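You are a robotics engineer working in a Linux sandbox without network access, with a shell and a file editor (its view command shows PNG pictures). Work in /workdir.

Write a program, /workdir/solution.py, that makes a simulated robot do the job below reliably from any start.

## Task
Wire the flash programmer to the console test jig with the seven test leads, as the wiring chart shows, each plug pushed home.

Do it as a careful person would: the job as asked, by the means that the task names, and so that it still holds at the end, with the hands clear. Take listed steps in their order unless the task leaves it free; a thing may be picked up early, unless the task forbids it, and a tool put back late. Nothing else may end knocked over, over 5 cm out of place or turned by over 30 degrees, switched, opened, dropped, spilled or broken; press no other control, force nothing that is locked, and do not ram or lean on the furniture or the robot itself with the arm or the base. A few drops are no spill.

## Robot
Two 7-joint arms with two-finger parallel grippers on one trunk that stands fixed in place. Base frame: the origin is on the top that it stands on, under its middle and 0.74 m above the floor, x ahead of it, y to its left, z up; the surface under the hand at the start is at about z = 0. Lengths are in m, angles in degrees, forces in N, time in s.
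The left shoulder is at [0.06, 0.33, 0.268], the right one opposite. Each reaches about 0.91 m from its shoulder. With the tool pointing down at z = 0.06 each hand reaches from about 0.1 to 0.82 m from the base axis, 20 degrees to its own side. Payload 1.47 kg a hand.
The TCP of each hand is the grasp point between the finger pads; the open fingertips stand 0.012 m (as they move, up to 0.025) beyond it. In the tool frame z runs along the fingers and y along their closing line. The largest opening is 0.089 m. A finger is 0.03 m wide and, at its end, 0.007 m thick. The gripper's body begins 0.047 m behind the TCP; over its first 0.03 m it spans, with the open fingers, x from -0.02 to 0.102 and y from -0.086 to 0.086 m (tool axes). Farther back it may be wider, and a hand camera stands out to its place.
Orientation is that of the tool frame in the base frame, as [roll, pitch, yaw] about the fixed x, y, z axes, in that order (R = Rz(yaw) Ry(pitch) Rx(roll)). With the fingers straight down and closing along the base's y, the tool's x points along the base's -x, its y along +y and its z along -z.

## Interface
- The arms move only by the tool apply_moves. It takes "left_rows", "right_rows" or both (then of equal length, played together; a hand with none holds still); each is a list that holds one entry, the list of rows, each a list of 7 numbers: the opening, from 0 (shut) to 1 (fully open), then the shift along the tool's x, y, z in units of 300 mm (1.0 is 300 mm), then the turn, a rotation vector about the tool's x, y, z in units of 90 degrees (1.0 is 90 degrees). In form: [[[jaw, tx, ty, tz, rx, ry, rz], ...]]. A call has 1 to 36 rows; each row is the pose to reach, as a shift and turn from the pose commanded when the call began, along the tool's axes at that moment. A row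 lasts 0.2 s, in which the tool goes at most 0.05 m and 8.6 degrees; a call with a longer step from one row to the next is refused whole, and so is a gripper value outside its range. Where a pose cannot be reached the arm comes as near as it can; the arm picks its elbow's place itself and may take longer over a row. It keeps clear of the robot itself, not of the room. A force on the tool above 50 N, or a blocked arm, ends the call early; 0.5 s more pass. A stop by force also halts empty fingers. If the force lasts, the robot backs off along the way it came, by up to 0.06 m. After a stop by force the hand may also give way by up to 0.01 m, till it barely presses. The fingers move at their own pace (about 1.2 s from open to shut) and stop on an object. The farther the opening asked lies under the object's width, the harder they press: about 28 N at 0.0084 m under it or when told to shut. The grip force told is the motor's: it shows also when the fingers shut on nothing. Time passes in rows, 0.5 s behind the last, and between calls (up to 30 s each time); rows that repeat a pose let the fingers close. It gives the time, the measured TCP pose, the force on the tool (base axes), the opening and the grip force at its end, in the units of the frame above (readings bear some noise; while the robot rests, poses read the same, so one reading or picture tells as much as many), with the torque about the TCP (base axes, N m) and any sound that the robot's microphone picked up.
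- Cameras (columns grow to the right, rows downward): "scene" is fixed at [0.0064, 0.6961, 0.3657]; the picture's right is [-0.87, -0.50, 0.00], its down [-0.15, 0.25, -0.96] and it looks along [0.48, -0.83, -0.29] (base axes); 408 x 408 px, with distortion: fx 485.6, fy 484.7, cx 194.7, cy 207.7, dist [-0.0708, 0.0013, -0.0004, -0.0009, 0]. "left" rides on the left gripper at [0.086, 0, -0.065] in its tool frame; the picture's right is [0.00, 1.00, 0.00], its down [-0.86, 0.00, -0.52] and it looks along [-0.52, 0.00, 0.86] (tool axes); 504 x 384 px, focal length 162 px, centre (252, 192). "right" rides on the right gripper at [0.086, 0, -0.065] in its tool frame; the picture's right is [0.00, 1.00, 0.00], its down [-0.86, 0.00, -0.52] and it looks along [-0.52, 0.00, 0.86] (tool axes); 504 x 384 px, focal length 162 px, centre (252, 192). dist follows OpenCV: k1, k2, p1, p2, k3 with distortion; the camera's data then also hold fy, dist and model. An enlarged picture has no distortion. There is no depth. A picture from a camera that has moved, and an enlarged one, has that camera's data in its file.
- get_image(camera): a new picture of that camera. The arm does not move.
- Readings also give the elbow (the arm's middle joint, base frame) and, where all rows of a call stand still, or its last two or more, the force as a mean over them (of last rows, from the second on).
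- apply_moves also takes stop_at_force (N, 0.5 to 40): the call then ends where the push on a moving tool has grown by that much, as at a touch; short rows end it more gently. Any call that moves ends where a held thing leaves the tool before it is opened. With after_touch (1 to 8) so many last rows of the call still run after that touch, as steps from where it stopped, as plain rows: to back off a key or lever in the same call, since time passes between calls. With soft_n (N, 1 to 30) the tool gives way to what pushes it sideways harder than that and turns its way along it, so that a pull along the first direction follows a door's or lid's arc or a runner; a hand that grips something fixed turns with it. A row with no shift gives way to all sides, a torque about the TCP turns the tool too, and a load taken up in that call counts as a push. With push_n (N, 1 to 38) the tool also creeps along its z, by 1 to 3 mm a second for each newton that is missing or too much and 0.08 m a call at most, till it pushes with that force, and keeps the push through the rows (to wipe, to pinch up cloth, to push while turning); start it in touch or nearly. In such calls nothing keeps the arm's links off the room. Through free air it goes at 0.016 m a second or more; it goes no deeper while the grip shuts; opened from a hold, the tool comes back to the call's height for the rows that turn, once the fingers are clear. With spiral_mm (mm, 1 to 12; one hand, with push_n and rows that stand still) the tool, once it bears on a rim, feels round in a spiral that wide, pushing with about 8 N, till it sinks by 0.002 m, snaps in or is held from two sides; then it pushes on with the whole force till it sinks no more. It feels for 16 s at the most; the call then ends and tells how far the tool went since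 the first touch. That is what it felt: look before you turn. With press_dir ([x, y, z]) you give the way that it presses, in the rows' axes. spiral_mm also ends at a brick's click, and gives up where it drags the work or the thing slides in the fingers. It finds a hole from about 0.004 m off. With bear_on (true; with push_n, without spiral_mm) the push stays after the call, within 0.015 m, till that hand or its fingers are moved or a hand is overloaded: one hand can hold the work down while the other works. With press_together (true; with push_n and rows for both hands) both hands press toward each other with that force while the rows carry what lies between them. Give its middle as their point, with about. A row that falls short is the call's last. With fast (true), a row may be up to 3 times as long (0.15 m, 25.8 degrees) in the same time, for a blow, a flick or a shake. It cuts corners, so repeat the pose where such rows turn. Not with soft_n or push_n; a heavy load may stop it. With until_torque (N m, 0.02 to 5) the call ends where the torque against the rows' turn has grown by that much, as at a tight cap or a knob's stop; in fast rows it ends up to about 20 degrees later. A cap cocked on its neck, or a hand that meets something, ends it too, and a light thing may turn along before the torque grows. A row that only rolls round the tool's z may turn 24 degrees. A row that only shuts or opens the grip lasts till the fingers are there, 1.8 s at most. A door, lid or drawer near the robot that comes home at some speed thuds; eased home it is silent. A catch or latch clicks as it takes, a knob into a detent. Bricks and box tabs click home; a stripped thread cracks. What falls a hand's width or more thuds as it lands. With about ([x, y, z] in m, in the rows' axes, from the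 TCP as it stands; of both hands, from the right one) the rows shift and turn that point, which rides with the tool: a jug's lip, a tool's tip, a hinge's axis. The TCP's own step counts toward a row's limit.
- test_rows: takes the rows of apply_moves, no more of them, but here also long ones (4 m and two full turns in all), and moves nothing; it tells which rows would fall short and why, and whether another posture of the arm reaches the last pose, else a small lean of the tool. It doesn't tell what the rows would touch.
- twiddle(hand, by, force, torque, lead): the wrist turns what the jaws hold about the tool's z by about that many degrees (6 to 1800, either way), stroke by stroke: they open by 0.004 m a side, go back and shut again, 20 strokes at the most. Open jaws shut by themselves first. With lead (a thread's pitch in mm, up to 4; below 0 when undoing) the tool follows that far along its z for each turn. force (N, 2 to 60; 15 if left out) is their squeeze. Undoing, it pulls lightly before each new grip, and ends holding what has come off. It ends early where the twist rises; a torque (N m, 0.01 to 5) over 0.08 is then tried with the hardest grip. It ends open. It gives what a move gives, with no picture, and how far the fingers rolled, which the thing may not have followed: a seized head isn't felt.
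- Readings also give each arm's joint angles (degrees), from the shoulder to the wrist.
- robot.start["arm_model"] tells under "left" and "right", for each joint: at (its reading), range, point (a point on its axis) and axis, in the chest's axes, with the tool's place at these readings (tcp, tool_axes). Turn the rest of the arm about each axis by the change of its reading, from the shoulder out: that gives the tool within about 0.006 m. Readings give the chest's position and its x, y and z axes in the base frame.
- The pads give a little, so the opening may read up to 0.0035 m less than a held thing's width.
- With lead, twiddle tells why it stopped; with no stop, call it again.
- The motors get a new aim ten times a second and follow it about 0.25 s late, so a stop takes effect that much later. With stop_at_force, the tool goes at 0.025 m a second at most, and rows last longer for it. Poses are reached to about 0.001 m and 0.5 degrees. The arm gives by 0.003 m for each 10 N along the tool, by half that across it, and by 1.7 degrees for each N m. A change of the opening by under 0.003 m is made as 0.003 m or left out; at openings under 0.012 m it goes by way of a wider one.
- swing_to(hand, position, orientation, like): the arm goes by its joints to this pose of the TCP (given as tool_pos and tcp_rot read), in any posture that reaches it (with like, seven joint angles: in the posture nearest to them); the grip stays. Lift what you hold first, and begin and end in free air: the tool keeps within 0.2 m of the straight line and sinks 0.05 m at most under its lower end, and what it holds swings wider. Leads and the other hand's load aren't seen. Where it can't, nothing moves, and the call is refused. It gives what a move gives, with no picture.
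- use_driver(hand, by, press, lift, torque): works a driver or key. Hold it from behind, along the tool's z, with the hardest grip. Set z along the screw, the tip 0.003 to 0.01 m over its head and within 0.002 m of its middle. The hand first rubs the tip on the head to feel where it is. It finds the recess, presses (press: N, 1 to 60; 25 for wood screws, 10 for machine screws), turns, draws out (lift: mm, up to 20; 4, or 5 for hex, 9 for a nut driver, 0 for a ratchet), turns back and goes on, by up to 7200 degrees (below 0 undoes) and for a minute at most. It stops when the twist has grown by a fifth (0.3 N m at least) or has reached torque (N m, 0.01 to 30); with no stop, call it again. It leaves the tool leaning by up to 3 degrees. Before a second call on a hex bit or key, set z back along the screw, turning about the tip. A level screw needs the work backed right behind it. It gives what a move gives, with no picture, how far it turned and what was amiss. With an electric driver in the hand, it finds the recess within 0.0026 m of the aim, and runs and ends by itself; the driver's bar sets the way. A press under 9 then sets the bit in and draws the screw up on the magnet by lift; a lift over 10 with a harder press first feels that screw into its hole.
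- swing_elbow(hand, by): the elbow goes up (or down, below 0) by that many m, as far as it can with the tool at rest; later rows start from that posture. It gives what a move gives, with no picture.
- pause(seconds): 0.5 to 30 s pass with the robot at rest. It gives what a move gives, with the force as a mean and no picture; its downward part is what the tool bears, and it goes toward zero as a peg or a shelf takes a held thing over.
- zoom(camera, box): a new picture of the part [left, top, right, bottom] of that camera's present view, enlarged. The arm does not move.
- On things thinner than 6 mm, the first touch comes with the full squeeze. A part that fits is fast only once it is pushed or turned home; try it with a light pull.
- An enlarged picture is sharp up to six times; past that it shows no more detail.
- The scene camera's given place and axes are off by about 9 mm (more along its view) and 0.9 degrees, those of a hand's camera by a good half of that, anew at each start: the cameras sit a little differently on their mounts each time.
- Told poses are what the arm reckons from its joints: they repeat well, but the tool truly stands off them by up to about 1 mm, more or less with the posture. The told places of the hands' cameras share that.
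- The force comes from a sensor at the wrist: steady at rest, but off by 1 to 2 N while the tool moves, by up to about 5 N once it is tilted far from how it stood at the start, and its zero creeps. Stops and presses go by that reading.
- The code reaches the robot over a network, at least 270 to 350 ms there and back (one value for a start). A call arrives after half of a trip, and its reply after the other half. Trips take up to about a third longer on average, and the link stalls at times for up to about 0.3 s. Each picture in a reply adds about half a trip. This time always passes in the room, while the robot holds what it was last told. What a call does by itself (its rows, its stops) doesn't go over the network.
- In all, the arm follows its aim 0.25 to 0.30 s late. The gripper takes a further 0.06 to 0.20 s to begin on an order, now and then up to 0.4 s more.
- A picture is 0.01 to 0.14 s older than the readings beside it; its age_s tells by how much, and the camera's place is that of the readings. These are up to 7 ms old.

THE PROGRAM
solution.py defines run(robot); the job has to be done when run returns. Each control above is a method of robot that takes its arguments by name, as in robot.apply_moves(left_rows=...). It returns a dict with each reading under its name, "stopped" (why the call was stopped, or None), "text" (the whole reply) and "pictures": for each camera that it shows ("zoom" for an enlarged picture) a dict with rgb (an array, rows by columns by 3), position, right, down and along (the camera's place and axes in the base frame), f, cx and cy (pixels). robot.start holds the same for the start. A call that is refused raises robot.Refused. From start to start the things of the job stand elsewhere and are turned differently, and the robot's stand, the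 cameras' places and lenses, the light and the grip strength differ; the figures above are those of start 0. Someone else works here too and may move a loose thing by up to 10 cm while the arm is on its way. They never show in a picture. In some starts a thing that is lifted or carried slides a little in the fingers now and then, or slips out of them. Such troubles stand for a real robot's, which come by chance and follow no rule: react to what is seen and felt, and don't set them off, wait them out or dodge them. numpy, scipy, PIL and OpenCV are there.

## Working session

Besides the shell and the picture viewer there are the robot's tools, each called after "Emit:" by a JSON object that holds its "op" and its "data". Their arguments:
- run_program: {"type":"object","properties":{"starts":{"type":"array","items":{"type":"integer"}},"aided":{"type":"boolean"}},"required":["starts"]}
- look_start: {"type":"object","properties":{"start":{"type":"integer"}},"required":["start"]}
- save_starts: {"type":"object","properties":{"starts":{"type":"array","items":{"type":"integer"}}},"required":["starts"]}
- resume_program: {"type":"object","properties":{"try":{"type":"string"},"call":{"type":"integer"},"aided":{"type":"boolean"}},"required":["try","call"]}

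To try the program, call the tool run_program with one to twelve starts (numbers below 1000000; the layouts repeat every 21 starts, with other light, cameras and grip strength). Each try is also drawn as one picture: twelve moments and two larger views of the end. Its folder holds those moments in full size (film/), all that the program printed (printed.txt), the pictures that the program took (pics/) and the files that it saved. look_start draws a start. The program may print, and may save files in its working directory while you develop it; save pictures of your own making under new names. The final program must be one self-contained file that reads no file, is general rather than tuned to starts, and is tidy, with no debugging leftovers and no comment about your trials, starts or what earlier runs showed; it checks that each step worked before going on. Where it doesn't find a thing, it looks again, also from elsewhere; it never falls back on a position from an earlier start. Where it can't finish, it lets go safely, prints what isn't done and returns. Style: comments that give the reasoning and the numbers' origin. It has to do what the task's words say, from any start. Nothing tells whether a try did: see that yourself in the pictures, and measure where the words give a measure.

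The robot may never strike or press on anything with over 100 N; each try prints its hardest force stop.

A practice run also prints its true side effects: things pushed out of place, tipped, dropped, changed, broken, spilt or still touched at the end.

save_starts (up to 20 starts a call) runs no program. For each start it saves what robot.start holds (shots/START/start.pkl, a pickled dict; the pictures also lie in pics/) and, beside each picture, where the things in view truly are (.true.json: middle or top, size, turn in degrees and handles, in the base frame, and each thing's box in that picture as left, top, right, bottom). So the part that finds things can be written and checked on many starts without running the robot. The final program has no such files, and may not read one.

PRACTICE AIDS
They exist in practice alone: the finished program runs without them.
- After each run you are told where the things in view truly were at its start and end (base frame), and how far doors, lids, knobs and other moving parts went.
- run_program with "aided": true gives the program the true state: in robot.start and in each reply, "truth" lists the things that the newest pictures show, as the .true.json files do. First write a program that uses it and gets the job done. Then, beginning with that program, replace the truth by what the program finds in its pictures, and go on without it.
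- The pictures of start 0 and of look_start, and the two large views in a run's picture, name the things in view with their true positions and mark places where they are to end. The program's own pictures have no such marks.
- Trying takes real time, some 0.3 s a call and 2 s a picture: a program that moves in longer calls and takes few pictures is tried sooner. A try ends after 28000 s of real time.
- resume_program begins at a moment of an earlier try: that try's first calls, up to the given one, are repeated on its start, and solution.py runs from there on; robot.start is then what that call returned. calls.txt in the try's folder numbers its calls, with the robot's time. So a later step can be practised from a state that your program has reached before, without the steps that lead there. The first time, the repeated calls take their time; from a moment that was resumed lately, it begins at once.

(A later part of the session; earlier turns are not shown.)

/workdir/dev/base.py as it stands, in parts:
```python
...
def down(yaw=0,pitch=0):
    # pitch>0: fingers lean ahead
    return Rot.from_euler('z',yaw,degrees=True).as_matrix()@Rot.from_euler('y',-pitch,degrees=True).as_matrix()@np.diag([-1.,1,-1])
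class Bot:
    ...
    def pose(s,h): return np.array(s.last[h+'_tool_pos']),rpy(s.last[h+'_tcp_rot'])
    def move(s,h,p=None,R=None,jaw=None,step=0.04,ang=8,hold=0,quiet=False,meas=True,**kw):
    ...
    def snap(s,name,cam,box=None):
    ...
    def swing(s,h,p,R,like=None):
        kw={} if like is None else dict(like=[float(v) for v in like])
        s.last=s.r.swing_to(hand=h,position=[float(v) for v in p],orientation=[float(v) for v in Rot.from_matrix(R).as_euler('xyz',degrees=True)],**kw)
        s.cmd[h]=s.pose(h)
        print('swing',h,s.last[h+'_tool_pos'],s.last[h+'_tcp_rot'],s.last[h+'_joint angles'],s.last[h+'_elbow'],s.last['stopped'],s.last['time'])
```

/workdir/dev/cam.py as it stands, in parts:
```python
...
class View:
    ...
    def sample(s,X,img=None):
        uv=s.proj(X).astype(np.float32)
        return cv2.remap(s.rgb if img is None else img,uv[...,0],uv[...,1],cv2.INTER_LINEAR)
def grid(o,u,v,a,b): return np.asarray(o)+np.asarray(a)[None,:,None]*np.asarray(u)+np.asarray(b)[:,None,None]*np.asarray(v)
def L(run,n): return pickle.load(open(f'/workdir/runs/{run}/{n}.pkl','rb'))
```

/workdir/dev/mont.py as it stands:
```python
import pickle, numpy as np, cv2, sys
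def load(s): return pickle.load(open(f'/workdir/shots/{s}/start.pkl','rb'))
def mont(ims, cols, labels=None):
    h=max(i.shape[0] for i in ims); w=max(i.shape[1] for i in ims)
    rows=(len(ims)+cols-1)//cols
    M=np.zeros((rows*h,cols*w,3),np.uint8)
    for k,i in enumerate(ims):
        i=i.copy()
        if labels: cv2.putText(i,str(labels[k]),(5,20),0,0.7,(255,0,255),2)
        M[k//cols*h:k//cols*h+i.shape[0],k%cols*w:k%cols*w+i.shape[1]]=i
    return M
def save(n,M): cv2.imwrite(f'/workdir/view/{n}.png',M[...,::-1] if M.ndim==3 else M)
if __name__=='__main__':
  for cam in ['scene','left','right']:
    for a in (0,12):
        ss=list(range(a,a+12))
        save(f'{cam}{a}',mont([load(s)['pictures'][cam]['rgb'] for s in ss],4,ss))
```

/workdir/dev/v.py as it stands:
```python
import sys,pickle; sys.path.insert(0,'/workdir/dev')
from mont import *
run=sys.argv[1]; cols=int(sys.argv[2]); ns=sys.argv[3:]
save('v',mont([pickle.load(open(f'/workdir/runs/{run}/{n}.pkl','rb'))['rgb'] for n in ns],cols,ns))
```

View /workdir/view/v.png

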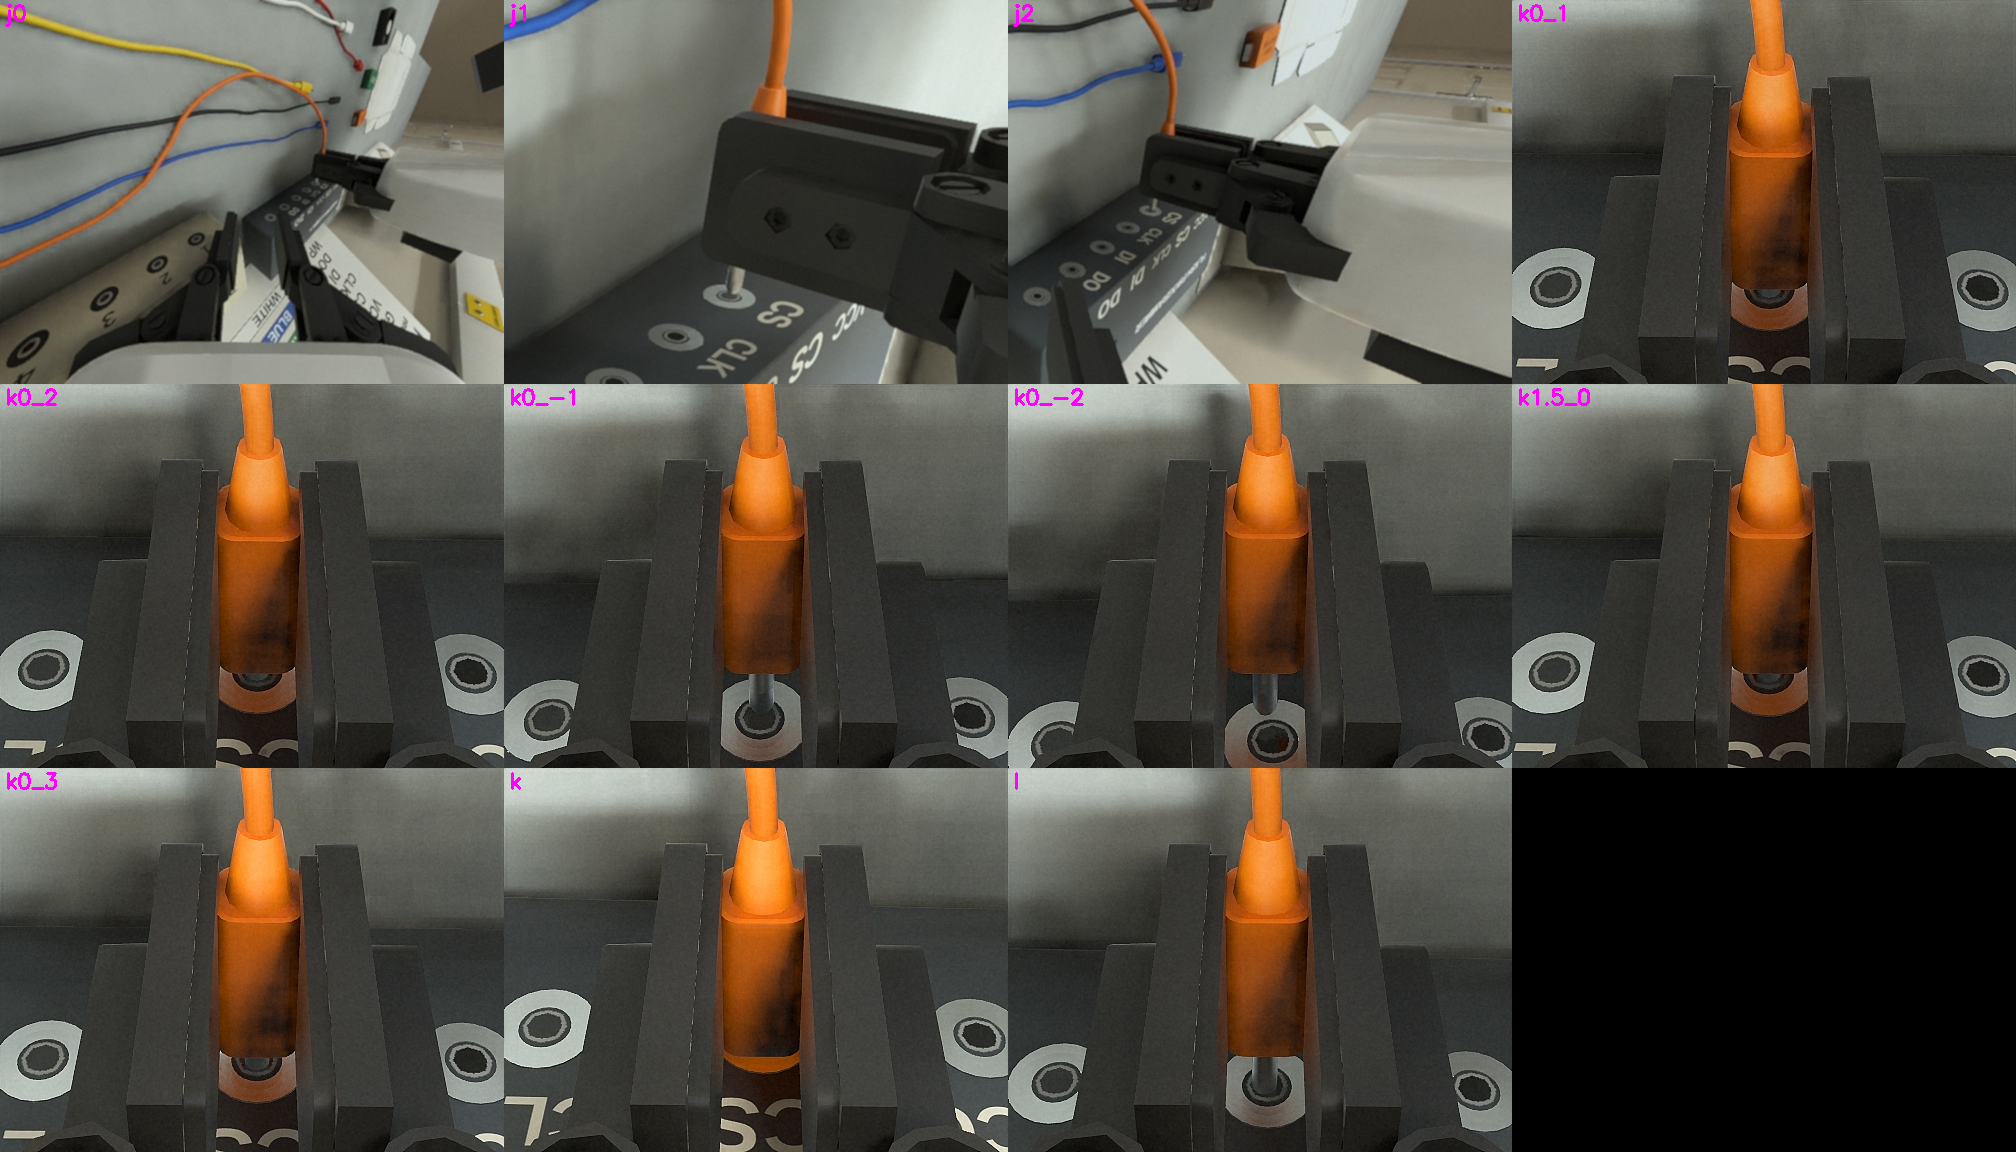

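```bash
cd /workdir; cat dev/base.py > solution.py; cat >> solution.py <<'E'
def run(robot):
    b=Bot(robot)
    b.swing('right',[0.42,-0.22,0.25],down(),like=[30,-10,-15,120,-5,65,-160])
    b.move('left',[0.50,0.12,0.22],down(0,-10),jaw=0,hold=3)
    b.snap('top_l','left',[84,0,420,256])
    b.move('right',[0.50,-0.2,0.22],down(0,-10),jaw=0,hold=3)
    b.snap('top_r','right',[84,0,420,256])
    for h,pts in (('right',[(0.4242,-0.3094)]),('left',[(0.455,0.145)])):
        for x,y in pts:
            b.move(h,[x-0.025,y,0.12],down(),jaw=0,quiet=True)
            b.move(h,[x-0.019,y,0.05],down(),hold=1,quiet=True)
            for d in (0,0.003,0.006,0.009,0.012,0.016):
                r=b.move(h,[x-0.015+d,y,0.05+0.3*min(d,0.006)],down(),hold=2,meas=False,step=0.002); print(r[h+'_mean force'])
            b.move(h,[x-0.025,y,0.05],down(),meas=False,quiet=True)
            b.move(h,[x-0.025,y,0.15],down(),quiet=True)
            b.snap(h,h)
    # gripper seen by the other hand
    b.move('right',[0.35,-0.12,0.15],down(0),jaw=0.2)
    b.swing('left',[0.35,0.1,0.12],down(0)@Rot.from_euler('x',80,degrees=True).as_matrix())
    b.snap('gr0','left')
    b.snap('gr1','left',[189,110,378,254])
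    b.move('right',[0.30,-0.12,0.15],down(-90),jaw=0.2)
    b.snap('gr2','left')
    b.snap('gr3','left',[189,50,378,194])
E
```

```text
(no output)
```

Emit:
{"op": "run_program", "data": {"starts": [0,21,42]}}

```text
start 0: the program ran to its end; ended at 56 s after 34 calls; force stops 0; side effects: none; picture: runs/007_start0/film.png
truly, at the start (base frame, m): black test lead middle [0.336, -0.068, 0.002]; black test plug middle [0.335, 0.162, 0.006], turned 96.0 degrees; black test plug middle [0.335, -0.298, 0.006], turned 73.0 degrees; red test lead middle [0.223, 0.019, 0.003]; red test plug middle [0.285, 0.241, 0.006], turned 34.0 degrees; orange test lead middle [0.4, -0.096, 0.002]; orange test plug middle [0.407, 0.134, 0.006], turned 85.0 degrees; orange test plug middle [0.392, -0.326, 0.006], turned 99.0 degrees; yellow test lead middle [0.286, -0.173, 0.002]; yellow test plug middle [0.317, 0.055, 0.006], turned 61.0 degrees; yellow test plug middle [0.256, -0.401, 0.006], turned 83.0 degrees; green test lead middle [0.201, -0.125, 0.002]; green test plug middle [0.21, 0.101, 0.006], turned 106.0 degrees; blue test lead middle [0.366, -0.102, 0.002]; blue test plug middle [0.368, 0.128, 0.006], turned 102.0 degrees; blue test plug middle [0.363, -0.332, 0.006], turned 83.0 degrees
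truly, at the end (base frame, m): black test lead middle [0.336, -0.068, 0.002]; black test plug middle [0.335, 0.162, 0.006], turned 96.0 degrees; black test plug middle [0.335, -0.298, 0.006], turned 73.0 degrees; red test lead middle [0.223, 0.019, 0.003]; red test plug middle [0.285, 0.241, 0.006], turned 34.0 degrees; red test plug middle [0.17, -0.203, 0.006], turned 130.0 degrees; orange test lead middle [0.4, -0.096, 0.002]; orange test plug middle [0.407, 0.134, 0.006], turned 85.0 degrees; orange test plug middle [0.392, -0.326, 0.006], turned 99.0 degrees; yellow test lead middle [0.286, -0.173, 0.002]; yellow test plug middle [0.317, 0.055, 0.006], turned 61.0 degrees; yellow test plug middle [0.256, -0.401, 0.006], turned 83.0 degrees; green test lead middle [0.201, -0.125, 0.002]; green test plug middle [0.21, 0.101, 0.006], turned 106.0 degrees; green test plug middle [0.199, -0.352, 0.006], turned 89.0 degrees; blue test lead middle [0.366, -0.102, 0.002]
0] [0.0311, -0.3818, 0.5601] None 1.7
left to [0.5  0.12 0.22] -> [0.5, 0.1197, 0.2202] [-179.9, -10.0, -179.9] F [0.0, 0.3, -0.5] w 0.0 None t 3.9 real 2.6 []
right to [ 0.5  -0.2   0.22] -> [0.5, -0.1996, 0.2197] [-179.8, -10.0, -179.8] F [0.0, 0.0, -0.1] w 0.0 None t 6.6 real 3.2 []
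right to [ 0.4092 -0.3094  0.05  ] -> [0.4092, -0.3099, 0.0509] [-179.8, 0.0, 179.8] F [-2.7, 0.3, 0.7] w 0.0 None t 12.5 real 3.2 []
[-2.49, 0.34, 0.77]
right to [ 0.4122 -0.3094  0.0509] -> [0.4093, -0.31, 0.0509] [-179.8, -0.2, 179.9] F [-9.6, 0.5, 4.9] w 0.0 None t 14.1 real 4.3 []
[-9.45, 0.71, 4.83]
right to [ 0.4152 -0.3094  0.0518] -> [0.4117, -0.3105, 0.0513] [-179.7, -0.4, 179.8] F [-7.8, -1.4, 0.7] w 0.0 None t 15.8 real 3.8 []
[-7.86, -1.33, 0.7]
right to [ 0.4182 -0.3094  0.0518] -> [0.4148, -0.3109, 0.0514] [-179.7, -0.4, 179.8] F [-7.8, -1.3, 0.8] w 0.0 None t 17.6 real 3.8 []
[-8.7, -1.51, 1.72]
right to [ 0.4212 -0.3094  0.0518] -> [0.4173, -0.3108, 0.0522] [-179.8, -0.4, 179.7] F [-9.7, -2.2, 4.6] w 0.0 None t 19.3 real 4.2 []
[-9.67, -2.1, 4.32]
right to [ 0.4252 -0.3094  0.0518] -> [0.4221, -0.3113, 0.0514] [-179.6, -0.3, 179.8] F [-12.4, -2.7, 6.9] w 0.0 None t 21.1 real 3.8 []
[-12.45, -2.84, 7.12]
left to [0.44  0.145 0.05 ] -> [0.4402, 0.1457, 0.0492] [-180.0, 0.0, 179.9] F [-0.5, 0.2, 0.1] w 0.0 None t 29.4 real 3.2 []
[-0.52, 0.16, 0.25]
left to [0.443  0.145  0.0509] -> [0.4403, 0.1456, 0.0494] [179.9, -0.1, 179.9] F [-5.9, 1.6, 1.3] w 0.0 None t 31.1 real 4.2 []
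[-5.71, 1.44, 1.27]
left to [0.446  0.145  0.0518] -> [0.4421, 0.146, 0.0498] [179.9, -0.2, 179.9] F [-7.6, 1.2, 1.4] w 0.0 None t 32.7 real 3.2 []
[-7.73, 1.0, 1.62]
left to [0.449  0.145  0.0518] -> [0.4447, 0.146, 0.0498] [179.9, -0.2, 179.9] F [-9.0, 2.1, 3.0] w 0.0 None t 34.4 real 3.4 []
[-9.16, 2.16, 3.22]
left to [0.452  0.145  0.0518] -> [0.4478, 0.1458, 0.05] [179.8, -0.3, 179.8] F [-9.4, 2.0, 2.9] w 0.0 None t 36.1 real 4.3 []
[-8.88, 2.07, 2.44]
left to [0.456  0.145  0.0518] -> [0.4514, 0.1459, 0.0497] [179.9, -0.4, 179.7] F [-9.1, 1.8, 2.6] w 0.0 None t 37.9 real 3.6 []
[-8.96, 1.87, 2.64]
right to [ 0.35 -0.12  0.15] -> [0.3512, -0.1207, 0.1501] [179.9, 0.3, 179.9] F [-0.5, -0.2, 0.2] w 0.0179 None t 43.6 real 3.4 []
swing left [0.3507, 0.0999, 0.1195] [-100.1, -0.2, 180.0] [-5.9, 11.0, 5.9, 154.1, 86.9, 79.2, 105.5] [0.1669, 0.3361, 0.546] None 49.6
right to [ 0.3  -0.12  0.15] -> [0.3, -0.1189, 0.1498] [179.9, 0.0, 89.9] F [-0.5, 0.1, 0.2] w 0.0179 None t 54.6 real 4.7 []

start 21: the program ran to its end; ended at 55 s after 34 calls; force stops 0; side effects: none; picture: runs/007_start21/film.png
truly, at the start (base frame, m): black test lead middle [0.335, -0.068, 0.002]; black test plug middle [0.335, 0.162, 0.006], turned 96.0 degrees; black test plug middle [0.335, -0.298, 0.006], turned 72.0 degrees; red test lead middle [0.223, 0.019, 0.003]; red test plug middle [0.285, 0.24, 0.006], turned 34.0 degrees; red test plug middle [0.169, -0.203, 0.006], turned 130.0 degrees; orange test lead middle [0.4, -0.096, 0.002]; orange test plug middle [0.407, 0.134, 0.006], turned 85.0 degrees; orange test plug middle [0.392, -0.326, 0.006], turned 99.0 degrees; yellow test lead middle [0.286, -0.173, 0.002]; yellow test plug middle [0.317, 0.055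, 0.006], turned 61.0 degrees; yellow test plug middle [0.256, -0.401, 0.006], turned 83.0 degrees; green test lead middle [0.201, -0.125, 0.002]; green test plug middle [0.21, 0.101, 0.006], turned 106.0 degrees; green test plug middle [0.199, -0.352, 0.006], turned 89.0 degrees; blue test lead middle [0.366, -0.102, 0.002]
truly, at the end (base frame, m): black test lead middle [0.335, -0.068, 0.002]; black test plug middle [0.335, 0.162, 0.006], turned 96.0 degrees; black test plug middle [0.335, -0.298, 0.006], turned 72.0 degrees; red test lead middle [0.223, 0.019, 0.003]; red test plug middle [0.285, 0.24, 0.006], turned 34.0 degrees; red test plug middle [0.169, -0.203, 0.006], turned 130.0 degrees; orange test lead middle [0.4, -0.096, 0.002]; orange test plug middle [0.407, 0.134, 0.006], turned 85.0 degrees; orange test plug middle [0.392, -0.326, 0.006], turned 99.0 degrees; yellow test lead middle [0.286, -0.173, 0.002]; yellow test plug middle [0.317, 0.055, 0.006], turned 61.0 degrees; yellow test plug middle [0.256, -0.401, 0.006], turned 83.0 degrees; green test lead middle [0.201, -0.125, 0.002]; green test plug middle [0.21, 0.101, 0.006], turned 106.0 degrees; green test plug middle [0.199, -0.352, 0.006], turned 89.0 degrees; blue test lead middle [0.366, -0.102, 0.002]
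0.56] None 1.4
left to [0.5  0.12 0.22] -> [0.4996, 0.1204, 0.22] [179.9, -9.8, 179.8] F [0.0, 0.1, 0.1] w 0.0 None t 3.9 real 3.0 []
right to [ 0.5  -0.2   0.22] -> [0.5006, -0.1993, 0.2188] [179.9, -10.0, -179.9] F [-0.1, -0.9, -0.8] w 0.0 None t 6.4 real 3.0 []
right to [ 0.4092 -0.3094  0.05  ] -> [0.4082, -0.3097, 0.0506] [-179.6, -0.2, 179.9] F [-2.7, -1.2, 0.8] w 0.0 None t 12.2 real 3.1 []
[-2.26, -0.96, 0.78]
right to [ 0.4122 -0.3094  0.0509] -> [0.4083, -0.3098, 0.0507] [-179.6, -0.4, 180.0] F [-8.8, -0.1, 2.9] w 0.0 None t 13.9 real 4.2 []
[-8.73, -0.08, 2.77]
right to [ 0.4152 -0.3094  0.0518] -> [0.4111, -0.3105, 0.0508] [-179.6, -0.5, 179.8] F [-8.4, -2.2, 2.0] w 0.0 None t 15.5 real 3.5 []
[-8.31, -2.42, 1.95]
right to [ 0.4182 -0.3094  0.0518] -> [0.4136, -0.3106, 0.0509] [-179.6, -0.6, 179.9] F [-8.1, -2.4, 0.8] w 0.0 None t 17.2 real 3.6 []
[-8.2, -2.24, 1.13]
right to [ 0.4212 -0.3094  0.0518] -> [0.4161, -0.3105, 0.052] [-179.6, -0.6, 179.9] F [-10.6, -2.8, 4.4] w 0.0 None t 18.9 real 3.9 []
[-10.63, -2.9, 4.45]
right to [ 0.4252 -0.3094  0.0518] -> [0.4215, -0.3106, 0.0515] [-179.6, -0.5, 179.9] F [-16.1, -3.5, 12.3] w 0.0 None t 20.7 real 4.8 []
[-14.95, -3.49, 10.86]
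left to [0.44  0.145 0.05 ] -> [0.4399, 0.1452, 0.0496] [180.0, 0.1, 180.0] F [-2.6, -0.3, 0.4] w 0.0 None t 28.8 real 3.3 []
[-1.85, -0.18, 0.6]
left to [0.443  0.145  0.0509] -> [0.44, 0.1452, 0.0496] [180.0, 0.0, 180.0] F [-7.6, 0.5, 1.3] w 0.0 None t 30.5 real 4.4 []
[-7.52, 0.48, 1.35]
left to [0.446  0.145  0.0518] -> [0.4427, 0.1461, 0.0509] [179.9, -0.2, -180.0] F [-9.9, 2.4, 3.0] w 0.0 None t 32.1 real 4.0 []
[-9.05, 1.7, 2.41]
left to [0.449  0.145  0.0518] -> [0.4452, 0.146, 0.0511] [179.9, -0.2, -180.0] F [-8.9, 1.9, 2.4] w 0.0 None t 33.8 real 4.3 []
[-8.89, 1.86, 2.24]
left to [0.452  0.145  0.0518] -> [0.4486, 0.1461, 0.0514] [180.0, -0.3, -180.0] F [-10.4, 2.1, 4.7] w 0.0 None t 35.5 real 3.3 []
[-10.86, 2.4, 4.85]
left to [0.456  0.145  0.0518] -> [0.4525, 0.1462, 0.051] [179.9, -0.4, -180.0] F [-10.2, 2.0, 4.4] w 0.0 None t 37.3 real 4.2 []
[-10.49, 1.93, 4.66]
right to [ 0.35 -0.12  0.15] -> [0.3498, -0.121, 0.1496] [179.9, 0.1, -179.9] F [0.2, -0.9, -0.5] w 0.0181 None t 43.0 real 3.2 []
swing left [0.3496, 0.1004, 0.1197] [-100.0, -0.1, -179.9] [-7.3, 10.9, 7.1, 154.3, 86.8, 79.1, 105.2] [0.1671, 0.3369, 0.546] None 49.0
right to [ 0.3  -0.12  0.15] -> [0.3002, -0.119, 0.1502] [-180.0, 0.3, 90.0] F [0.1, -0.6, -0.2] w 0.0181 None t 54.0 real 4.4 []

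start 42: the program ran to its end; ended at 55 s after 34 calls; force stops 0; side effects: none; picture: runs/007_start42/film.png
truly, at the start (base frame, m): black test lead middle [0.336, -0.068, 0.002]; black test plug middle [0.335, 0.162, 0.006], turned 96.0 degrees; black test plug middle [0.335, -0.298, 0.006], turned 73.0 degrees; red test lead middle [0.223, 0.019, 0.003]; red test plug middle [0.285, 0.241, 0.006], turned 34.0 degrees; red test plug middle [0.17, -0.203, 0.006], turned 130.0 degrees; orange test lead middle [0.4, -0.096, 0.002]; orange test plug middle [0.407, 0.134, 0.006], turned 85.0 degrees; orange test plug middle [0.392, -0.326, 0.006], turned 99.0 degrees; yellow test lead middle [0.286, -0.173, 0.002]; yellow test plug middle [0.317, 0.055, 0.006], turned 61.0 degrees; yellow test plug middle [0.256, -0.401, 0.006], turned 83.0 degrees; green test lead middle [0.201, -0.125, 0.002]; green test plug middle [0.21, 0.101, 0.006], turned 106.0 degrees; green test plug middle [0.199, -0.352, 0.006], turned 89.0 degrees; blue test lead middle [0.366, -0.102, 0.002]
truly, at the end (base frame, m): black test lead middle [0.336, -0.068, 0.002]; black test plug middle [0.335, 0.162, 0.006], turned 96.0 degrees; black test plug middle [0.335, -0.298, 0.006], turned 73.0 degrees; red test lead middle [0.223, 0.019, 0.003]; red test plug middle [0.285, 0.241, 0.006], turned 34.0 degrees; red test plug middle [0.17, -0.203, 0.006], turned 130.0 degrees; orange test lead middle [0.4, -0.096, 0.002]; orange test plug middle [0.407, 0.134, 0.006], turned 85.0 degrees; orange test plug middle [0.392, -0.326, 0.006], turned 99.0 degrees; yellow test lead middle [0.286, -0.173, 0.002]; yellow test plug middle [0.317, 0.055, 0.006], turned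 61.0 degrees; yellow test plug middle [0.256, -0.401, 0.006], turned 83.0 degrees; green test lead middle [0.201, -0.125, 0.002]; green test plug middle [0.21, 0.101, 0.006], turned 106.0 degrees; green test plug middle [0.199, -0.352, 0.006], turned 89.0 degrees; blue test lead middle [0.366, -0.102, 0.002]
031, -0.3809, 0.5599] None 1.6
left to [0.5  0.12 0.22] -> [0.4995, 0.1192, 0.2201] [-179.9, -10.0, 179.9] F [0.3, 0.2, -0.1] w 0.0 None t 3.6 real 2.6 []
right to [ 0.5  -0.2   0.22] -> [0.5002, -0.1998, 0.2198] [179.9, -9.9, -179.8] F [0.0, 0.1, -0.1] w 0.0 None t 6.3 real 3.3 []
right to [ 0.4092 -0.3094  0.05  ] -> [0.4092, -0.3092, 0.0502] [-179.9, 0.0, 179.9] F [0.3, -0.3, 0.1] w 0.0 None t 12.1 real 2.6 []
[0.23, -0.27, 0.07]
right to [ 0.4122 -0.3094  0.0509] -> [0.4095, -0.3091, 0.0508] [-179.9, -0.2, 180.0] F [-5.1, 0.4, 3.0] w 0.0 None t 13.8 real 4.0 []
[-5.05, 0.42, 2.81]
right to [ 0.4152 -0.3094  0.0518] -> [0.4106, -0.3097, 0.0508] [-179.8, -0.3, 180.0] F [-8.7, -0.1, 2.8] w 0.0 None t 15.5 real 3.6 []
[-8.88, -0.52, 3.11]
right to [ 0.4182 -0.3094  0.0518] -> [0.4131, -0.3098, 0.0512] [-179.8, -0.4, 179.9] F [-7.9, -1.0, 1.9] w 0.0 None t 17.2 real 3.7 []
[-7.97, -1.17, 1.89]
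right to [ 0.4212 -0.3094  0.0518] -> [0.4159, -0.3102, 0.0517] [-179.9, -0.5, 179.9] F [-9.4, -1.6, 3.9] w 0.0 None t 18.9 real 4.3 []
[-9.1, -1.72, 3.37]
right to [ 0.4252 -0.3094  0.0518] -> [0.4209, -0.31, 0.0516] [-179.9, -0.5, 179.9] F [-11.6, -2.7, 9.0] w 0.0 None t 20.7 real 4.4 []
[-12.15, -2.91, 9.26]
left to [0.44  0.145 0.05 ] -> [0.4404, 0.1461, 0.0499] [179.9, 0.0, -180.0] F [-0.3, 0.2, 0.3] w 0.0 None t 29.0 real 3.1 []
[-0.2, 0.09, 0.15]
left to [0.443  0.145  0.0509] -> [0.4404, 0.146, 0.0501] [179.8, -0.2, 179.9] F [-6.3, 0.2, 1.4] w 0.0 None t 30.8 real 4.4 []
[-6.26, 0.34, 1.31]
left to [0.446  0.145  0.0518] -> [0.4424, 0.1462, 0.0506] [179.7, -0.2, 179.9] F [-7.6, 0.6, 1.2] w 0.0 None t 32.4 real 4.0 []
[-7.42, 0.6, 1.18]
left to [0.449  0.145  0.0518] -> [0.4451, 0.146, 0.0502] [179.7, -0.3, 179.9] F [-8.1, 1.1, 1.1] w 0.0 None t 34.1 real 3.6 []
[-8.35, 1.29, 1.5]
left to [0.452  0.145  0.0518] -> [0.4481, 0.1467, 0.0504] [179.7, -0.4, -180.0] F [-9.2, 2.7, 3.2] w 0.0 None t 35.8 real 4.2 []
[-8.8, 2.65, 2.98]
left to [0.456  0.145  0.0518] -> [0.4523, 0.1473, 0.0504] [179.7, -0.5, -180.0] F [-8.0, 1.8, 1.5] w 0.0 None t 37.7 real 4.3 []
[-8.02, 1.96, 1.55]
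right to [ 0.35 -0.12  0.15] -> [0.3504, -0.1207, 0.15] [-179.9, -0.1, 179.9] F [0.3, -0.6, 0.3] w 0.0179 None t 43.6 real 3.4 []
swing left [0.35, 0.0996, 0.1199] [-100.1, -0.1, -179.9] [-7.7, 10.8, 7.7, 154.3, 87.0, 78.9, 105.3] [0.1661, 0.337, 0.5461] None 49.7
right to [ 0.3  -0.12  0.15] -> [0.2998, -0.121, 0.1505] [-179.9, 0.0, 90.2] F [0.2, -0.6, 0.8] w 0.0179 None t 54.1 real 4.0 []
```

```bash
cd /workdir; ls -l --time-style=full-iso runs; for R in $(ls runs | tail -3); do echo $R; cat runs/$R/printed.txt | grep -v '^\[' | cut -c1-190 | sed -n 4,15p; done;  python3 dev/v.py $(ls runs | tail -3 | head -1) 4 top_l top_r left right gr0 gr1 gr2 gr3
```

```text
total 28
drwxr-xr-x 4 agent agent 4096 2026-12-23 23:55:09.664917149 +0000 003_start0
drwxr-xr-x 4 agent agent 4096 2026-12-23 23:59:32.900905327 +0000 004_start0
drwxr-xr-x 4 agent agent 4096 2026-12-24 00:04:05.540893083 +0000 005_start0
drwxr-xr-x 4 agent agent 4096 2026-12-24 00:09:31.136878461 +0000 006_start0
drwxr-xr-x 4 agent agent 4096 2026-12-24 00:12:43.116869839 +0000 007_start0
drwxr-xr-x 4 agent agent 4096 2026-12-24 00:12:44.236869789 +0000 007_start21
drwxr-xr-x 4 agent agent 4096 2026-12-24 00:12:43.912869804 +0000 007_start42
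007_start0
right to [ 0.4092 -0.3094  0.05  ] -> [0.4092, -0.3099, 0.0509] [-179.8, 0.0, 179.8] F [-2.7, 0.3, 0.7] w 0.0 None t 12.5 real 3.2 []
right to [ 0.4122 -0.3094  0.0509] -> [0.4093, -0.31, 0.0509] [-179.8, -0.2, 179.9] F [-9.6, 0.5, 4.9] w 0.0 None t 14.1 real 4.3 []
right to [ 0.4152 -0.3094  0.0518] -> [0.4117, -0.3105, 0.0513] [-179.7, -0.4, 179.8] F [-7.8, -1.4, 0.7] w 0.0 None t 15.8 real 3.8 []
right to [ 0.4182 -0.3094  0.0518] -> [0.4148, -0.3109, 0.0514] [-179.7, -0.4, 179.8] F [-7.8, -1.3, 0.8] w 0.0 None t 17.6 real 3.8 []
right to [ 0.4212 -0.3094  0.0518] -> [0.4173, -0.3108, 0.0522] [-179.8, -0.4, 179.7] F [-9.7, -2.2, 4.6] w 0.0 None t 19.3 real 4.2 []
right to [ 0.4252 -0.3094  0.0518] -> [0.4221, -0.3113, 0.0514] [-179.6, -0.3, 179.8] F [-12.4, -2.7, 6.9] w 0.0 None t 21.1 real 3.8 []
left to [0.44  0.145 0.05 ] -> [0.4402, 0.1457, 0.0492] [-180.0, 0.0, 179.9] F [-0.5, 0.2, 0.1] w 0.0 None t 29.4 real 3.2 []
left to [0.443  0.145  0.0509] -> [0.4403, 0.1456, 0.0494] [179.9, -0.1, 179.9] F [-5.9, 1.6, 1.3] w 0.0 None t 31.1 real 4.2 []
left to [0.446  0.145  0.0518] -> [0.4421, 0.146, 0.0498] [179.9, -0.2, 179.9] F [-7.6, 1.2, 1.4] w 0.0 None t 32.7 real 3.2 []
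left to [0.449  0.145  0.0518] -> [0.4447, 0.146, 0.0498] [179.9, -0.2, 179.9] F [-9.0, 2.1, 3.0] w 0.0 None t 34.4 real 3.4 []
left to [0.452  0.145  0.0518] -> [0.4478, 0.1458, 0.05] [179.8, -0.3, 179.8] F [-9.4, 2.0, 2.9] w 0.0 None t 36.1 real 4.3 []
left to [0.456  0.145  0.0518] -> [0.4514, 0.1459, 0.0497] [179.9, -0.4, 179.7] F [-9.1, 1.8, 2.6] w 0.0 None t 37.9 real 3.6 []
007_start21
right to [ 0.4092 -0.3094  0.05  ] -> [0.4082, -0.3097, 0.0506] [-179.6, -0.2, 179.9] F [-2.7, -1.2, 0.8] w 0.0 None t 12.2 real 3.1 []
right to [ 0.4122 -0.3094  0.0509] -> [0.4083, -0.3098, 0.0507] [-179.6, -0.4, 180.0] F [-8.8, -0.1, 2.9] w 0.0 None t 13.9 real 4.2 []
right to [ 0.4152 -0.3094  0.0518] -> [0.4111, -0.3105, 0.0508] [-179.6, -0.5, 179.8] F [-8.4, -2.2, 2.0] w 0.0 None t 15.5 real 3.5 []
right to [ 0.4182 -0.3094  0.0518] -> [0.4136, -0.3106, 0.0509] [-179.6, -0.6, 179.9] F [-8.1, -2.4, 0.8] w 0.0 None t 17.2 real 3.6 []
right to [ 0.4212 -0.3094  0.0518] -> [0.4161, -0.3105, 0.052] [-179.6, -0.6, 179.9] F [-10.6, -2.8, 4.4] w 0.0 None t 18.9 real 3.9 []
right to [ 0.4252 -0.3094  0.0518] -> [0.4215, -0.3106, 0.0515] [-179.6, -0.5, 179.9] F [-16.1, -3.5, 12.3] w 0.0 None t 20.7 real 4.8 []
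left to [0.44  0.145 0.05 ] -> [0.4399, 0.1452, 0.0496] [180.0, 0.1, 180.0] F [-2.6, -0.3, 0.4] w 0.0 None t 28.8 real 3.3 []
left to [0.443  0.145  0.0509] -> [0.44, 0.1452, 0.0496] [180.0, 0.0, 180.0] F [-7.6, 0.5, 1.3] w 0.0 None t 30.5 real 4.4 []
left to [0.446  0.145  0.0518] -> [0.4427, 0.1461, 0.0509] [179.9, -0.2, -180.0] F [-9.9, 2.4, 3.0] w 0.0 None t 32.1 real 4.0 []
left to [0.449  0.145  0.0518] -> [0.4452, 0.146, 0.0511] [179.9, -0.2, -180.0] F [-8.9, 1.9, 2.4] w 0.0 None t 33.8 real 4.3 []
left to [0.452  0.145  0.0518] -> [0.4486, 0.1461, 0.0514] [180.0, -0.3, -180.0] F [-10.4, 2.1, 4.7] w 0.0 None t 35.5 real 3.3 []
left to [0.456  0.145  0.0518] -> [0.4525, 0.1462, 0.051] [179.9, -0.4, -180.0] F [-10.2, 2.0, 4.4] w 0.0 None t 37.3 real 4.2 []
007_start42
right to [ 0.4092 -0.3094  0.05  ] -> [0.4092, -0.3092, 0.0502] [-179.9, 0.0, 179.9] F [0.3, -0.3, 0.1] w 0.0 None t 12.1 real 2.6 []
right to [ 0.4122 -0.3094  0.0509] -> [0.4095, -0.3091, 0.0508] [-179.9, -0.2, 180.0] F [-5.1, 0.4, 3.0] w 0.0 None t 13.8 real 4.0 []
right to [ 0.4152 -0.3094  0.0518] -> [0.4106, -0.3097, 0.0508] [-179.8, -0.3, 180.0] F [-8.7, -0.1, 2.8] w 0.0 None t 15.5 real 3.6 []
right to [ 0.4182 -0.3094  0.0518] -> [0.4131, -0.3098, 0.0512] [-179.8, -0.4, 179.9] F [-7.9, -1.0, 1.9] w 0.0 None t 17.2 real 3.7 []
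right to [ 0.4212 -0.3094  0.0518] -> [0.4159, -0.3102, 0.0517] [-179.9, -0.5, 179.9] F [-9.4, -1.6, 3.9] w 0.0 None t 18.9 real 4.3 []
right to [ 0.4252 -0.3094  0.0518] -> [0.4209, -0.31, 0.0516] [-179.9, -0.5, 179.9] F [-11.6, -2.7, 9.0] w 0.0 None t 20.7 real 4.4 []
left to [0.44  0.145 0.05 ] -> [0.4404, 0.1461, 0.0499] [179.9, 0.0, -180.0] F [-0.3, 0.2, 0.3] w 0.0 None t 29.0 real 3.1 []
left to [0.443  0.145  0.0509] -> [0.4404, 0.146, 0.0501] [179.8, -0.2, 179.9] F [-6.3, 0.2, 1.4] w 0.0 None t 30.8 real 4.4 []
left to [0.446  0.145  0.0518] -> [0.4424, 0.1462, 0.0506] [179.7, -0.2, 179.9] F [-7.6, 0.6, 1.2] w 0.0 None t 32.4 real 4.0 []
left to [0.449  0.145  0.0518] -> [0.4451, 0.146, 0.0502] [179.7, -0.3, 179.9] F [-8.1, 1.1, 1.1] w 0.0 None t 34.1 real 3.6 []
left to [0.452  0.145  0.0518] -> [0.4481, 0.1467, 0.0504] [179.7, -0.4, -180.0] F [-9.2, 2.7, 3.2] w 0.0 None t 35.8 real 4.2 []
left to [0.456  0.145  0.0518] -> [0.4523, 0.1473, 0.0504] [179.7, -0.5, -180.0] F [-8.0, 1.8, 1.5] w 0.0 None t 37.7 real 4.3 []
```

View /workdir/view/v.png

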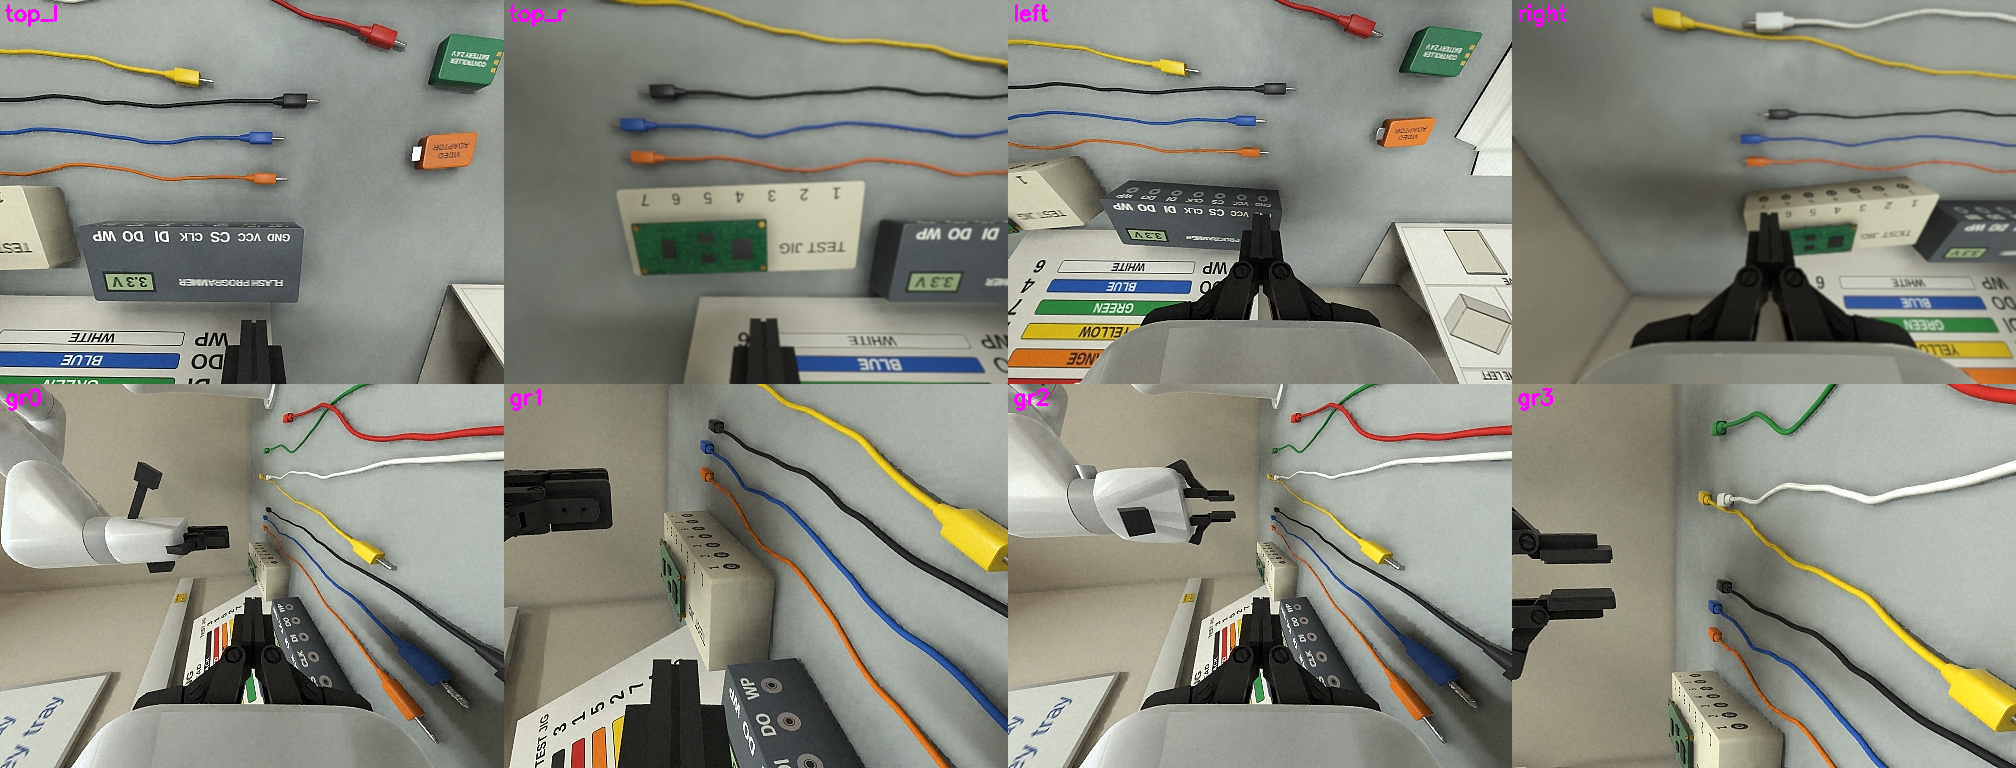

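```bash
cd /workdir; cat >> dev/base.py <<'E'
_log=open('log.txt','w')
def print(*a):
    _log.write(' '.join(str(x) for x in a)+'\n'); _log.flush()
def extra(r,h): print('   ',[l for l in r['text'].split('\n') if not l.startswith(('left_','right_','chest','time','left joints','right joints'))], r.get(h+'_mean force'), r[h+'_ft_torque'])
E
cat dev/base.py > solution.py; cat >> solution.py <<'E'
def run(robot):
    b=Bot(robot); h='left'
    b.jaw[h]=0
    b.move(h,[0.42,0.145,0.0516],down(0),jaw=0,hold=1)
    r=b.move(h,[0.436,0.145,0.0522],down(0),step=0.003,hold=2); extra(r,h)
    b.snap('a',h,[210,200,294,264])
    for x,z in [(0.439,0.0505),(0.442,0.049),(0.444,0.048),(0.446,0.047),(0.448,0.046),(0.451,0.045),(0.454,0.044)]:
        r=b.move(h,[x,0.145,z],down(0),step=0.002,hold=2,meas=False); extra(r,h)
        if 'snap' in r['text']: break
    b.snap('b',h,[210,200,294,264])
    r=b.move(h,b.pose(h)[0],down(0),hold=2,meas=False); extra(r,h)
    b.snap('c',h,[210,200,294,264])
E
```

```text
(no output)
```

Emit:
{"op": "resume_program", "data": {"try": "004_start0", "call": 43}}

```text
start 0: the program ran to its end; ended at 79 s after 9 calls; force stops 0; side effects: flash box is still touched; orange lead a is still touched; picture: runs/008_start0/film.png
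truly, at the start (base frame, m): black test lead middle [0.336, -0.068, 0.002]; black test plug middle [0.335, 0.162, 0.006], turned 96.0 degrees; black test plug middle [0.335, -0.298, 0.006], turned 73.0 degrees; red test lead middle [0.223, 0.019, 0.003]; red test plug middle [0.285, 0.241, 0.006], turned 34.0 degrees; orange test lead middle [0.4, -0.096, 0.002]; orange test plug middle [0.407, 0.134, 0.006], turned 85.0 degrees; orange test plug middle [0.392, -0.326, 0.006], turned 99.0 degrees; yellow test lead middle [0.286, -0.173, 0.002]; yellow test plug middle [0.317, 0.055, 0.006], turned 61.0 degrees; yellow test plug middle [0.256, -0.401, 0.006], turned 83.0 degrees; green test lead middle [0.201, -0.125, 0.002]; green test plug middle [0.21, 0.101, 0.006], turned 106.0 degrees; blue test lead middle [0.366, -0.102, 0.002]; blue test plug middle [0.368, 0.128, 0.006], turned 102.0 degrees; blue test plug middle [0.363, -0.332, 0.006], turned 83.0 degrees
truly, at the end (base frame, m): black test lead middle [0.335, -0.068, 0.002]; black test plug middle [0.335, 0.162, 0.006], turned 97.0 degrees; black test plug middle [0.335, -0.298, 0.006], turned 72.0 degrees; red test lead middle [0.223, 0.019, 0.003]; red test plug middle [0.285, 0.241, 0.006], turned 34.0 degrees; orange test lead middle [0.369, -0.032, 0.008]; orange test plug middle [0.445, 0.145, 0.03], turned 175.0 degrees; orange test plug middle [0.388, -0.258, 0.006], turned -6.0 degrees; yellow test lead middle [0.286, -0.173, 0.002]; yellow test plug middle [0.317, 0.055, 0.006], turned 61.0 degrees; yellow test plug middle [0.256, -0.401, 0.006], turned 83.0 degrees; green test lead middle [0.201, -0.125, 0.002]; green test plug middle [0.21, 0.101, 0.006], turned 106.0 degrees; green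 test plug middle [0.199, -0.352, 0.006], turned 89.0 degrees; blue test lead middle [0.366, -0.102, 0.002]; blue test plug middle [0.368, 0.128, 0.006], turned 101.0 degrees
```

```bash
cd /workdir; R=$(ls runs | tail -1); echo $R; cat runs/$R/log.txt | cut -c1-350 | head -42; python3 dev/v.py $R 3 a b c
```

```text
008_start0
left to [0.42   0.145  0.0516] -> [0.4204, 0.1455, 0.0514] [179.9, -0.1, -179.9] F [0.1, 0.3, -0.1] w 0.011 None t 68.0 real 6.5 []
left to [0.436  0.145  0.0522] -> [0.434, 0.1451, 0.0511] [179.9, 0.0, 179.9] F [-3.3, 1.1, -0.6] w 0.011 None t 70.5 real 8.7 []
    [] [-3.23, 1.08, -0.65] [0.01, 0.11, 0.02]
left to [0.439  0.145  0.0505] -> [0.4353, 0.1452, 0.051] [179.8, -0.1, 179.9] F [-9.1, 2.9, 4.8] w 0.011 None t 72.7 real 4.7 []
    [] [-8.98, 2.87, 4.82] [0.04, 0.08, 0.07]
left to [0.442 0.145 0.049] -> [0.4367, 0.1452, 0.0507] [179.8, 0.0, 179.7] F [-14.6, 2.6, 10.8] w 0.011 None t 74.3 real 5.2 []
    [] [-14.56, 2.63, 10.85] [0.06, 0.04, 0.06]
left to [0.444 0.145 0.048] -> [0.4405, 0.145, 0.0506] [179.8, 0.1, 179.9] F [-11.5, 2.2, 10.1] w 0.011 None t 76.0 real 5.1 []
    ['heard: snap'] [-11.56, 2.01, 10.02] [0.04, 0.08, 0.14]
left to [0.4405 0.145  0.0506] -> [0.4405, 0.145, 0.0505] [179.9, 0.2, -180.0] F [-2.7, 1.3, 1.7] w 0.011 None t 78.0 real 5.1 []
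    [] [-2.8, 1.26, 1.61] [0.06, 0.08, 0.07]
```

View /workdir/view/v.png

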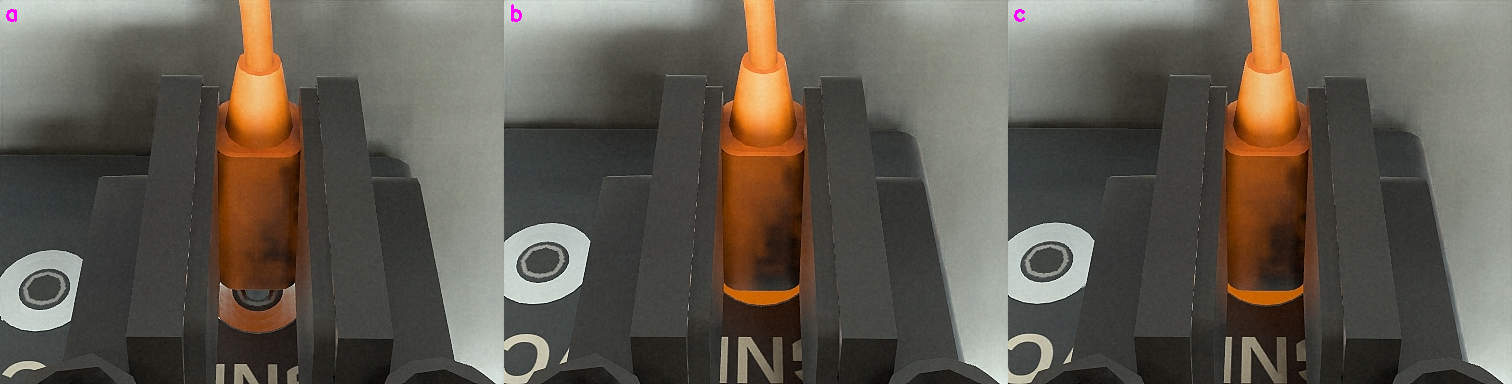

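```bash
cd /workdir; cat > dev/c2.py <<'E'
from cam import *
m=np.array([-0.0013,-0.0003,-0.0077,-0.0041,-0.0012,-0.0088])
def rect(v,o,u,w,a,b,s,tick=0.01):
    A=np.arange(a[0],a[1],s);B=np.arange(b[0],b[1],s)
    im=v.sample(grid(o,u,w,A,B)); im=(255*(im/255.)**0.6).astype(np.uint8); ov=im.copy()
    for t in np.arange(np.ceil(a[0]/tick),a[1]/tick): 
        x=int(round((t*tick-a[0])/s)); cv2.line(ov,(x,0),(x,9999),(255,0,0) if t==0 else (0,160,255),1); 
        if t%2==0: cv2.putText(im,'%d'%round(t*tick*1000),(x,12),0,.35,(0,0,255));cv2.putText(ov,'%d'%round(t*tick*1000),(x,12),0,.35,(0,0,255))
    for t in np.arange(np.ceil(b[0]/tick),b[1]/tick): 
        y=int(round((t*tick-b[0])/s)); cv2.line(ov,(0,y),(9999,y),(255,0,0) if t==0 else (0,160,255),1); cv2.putText(ov,'%d'%round(t*tick*1000),(0,y),0,.35,(0,0,255));cv2.putText(im,'%d'%round(t*tick*1000),(0,y),0,.35,(0,0,255))
    return cv2.addWeighted(im,.65,ov,.35,0)
r='007_start0'
ims=[rect(View(L(r,'gr2'),m),[0.3,-0.119,0.1498],[1,0,0],[0,0,-1],(-.12,.12),(-.2,.04),.0004),
rect(View(L(r,'gr0'),m),[0.3512,-0.1207,0.15],[1,0,0],[0,0,-1],(-.14,.1),(-.2,.04),.0004),
rect(View(L(r,'gr3'),m),[0.3,-0.119+0.015,0.1498],[1,0,0],[0,0,-1],(-.04,.04),(-.05,.03),.00013333,0.005),
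rect(View(L(r,'top_l'),m),[0.4553,0.055,0.056],[0,-1,0],[-1,0,0],(-.15,.15),(-.2,.1),.0005),
rect(View(L('003_start0','az'),m),[0.407,0.134,0.0055],[0,1,0],[1,0,0],(-.04,.04),(-.05,.03),.00013333,0.005),
rect(View(L('004_start0','left4'),m),[0.4553,0.055,0.0],[0,-1,0],[0,0,-1],(-.15,.15),(-.2,.1),.0005),
]
save('v',mont(ims,3))
E
python3 dev/c2.py
```

```text
(no output)
```

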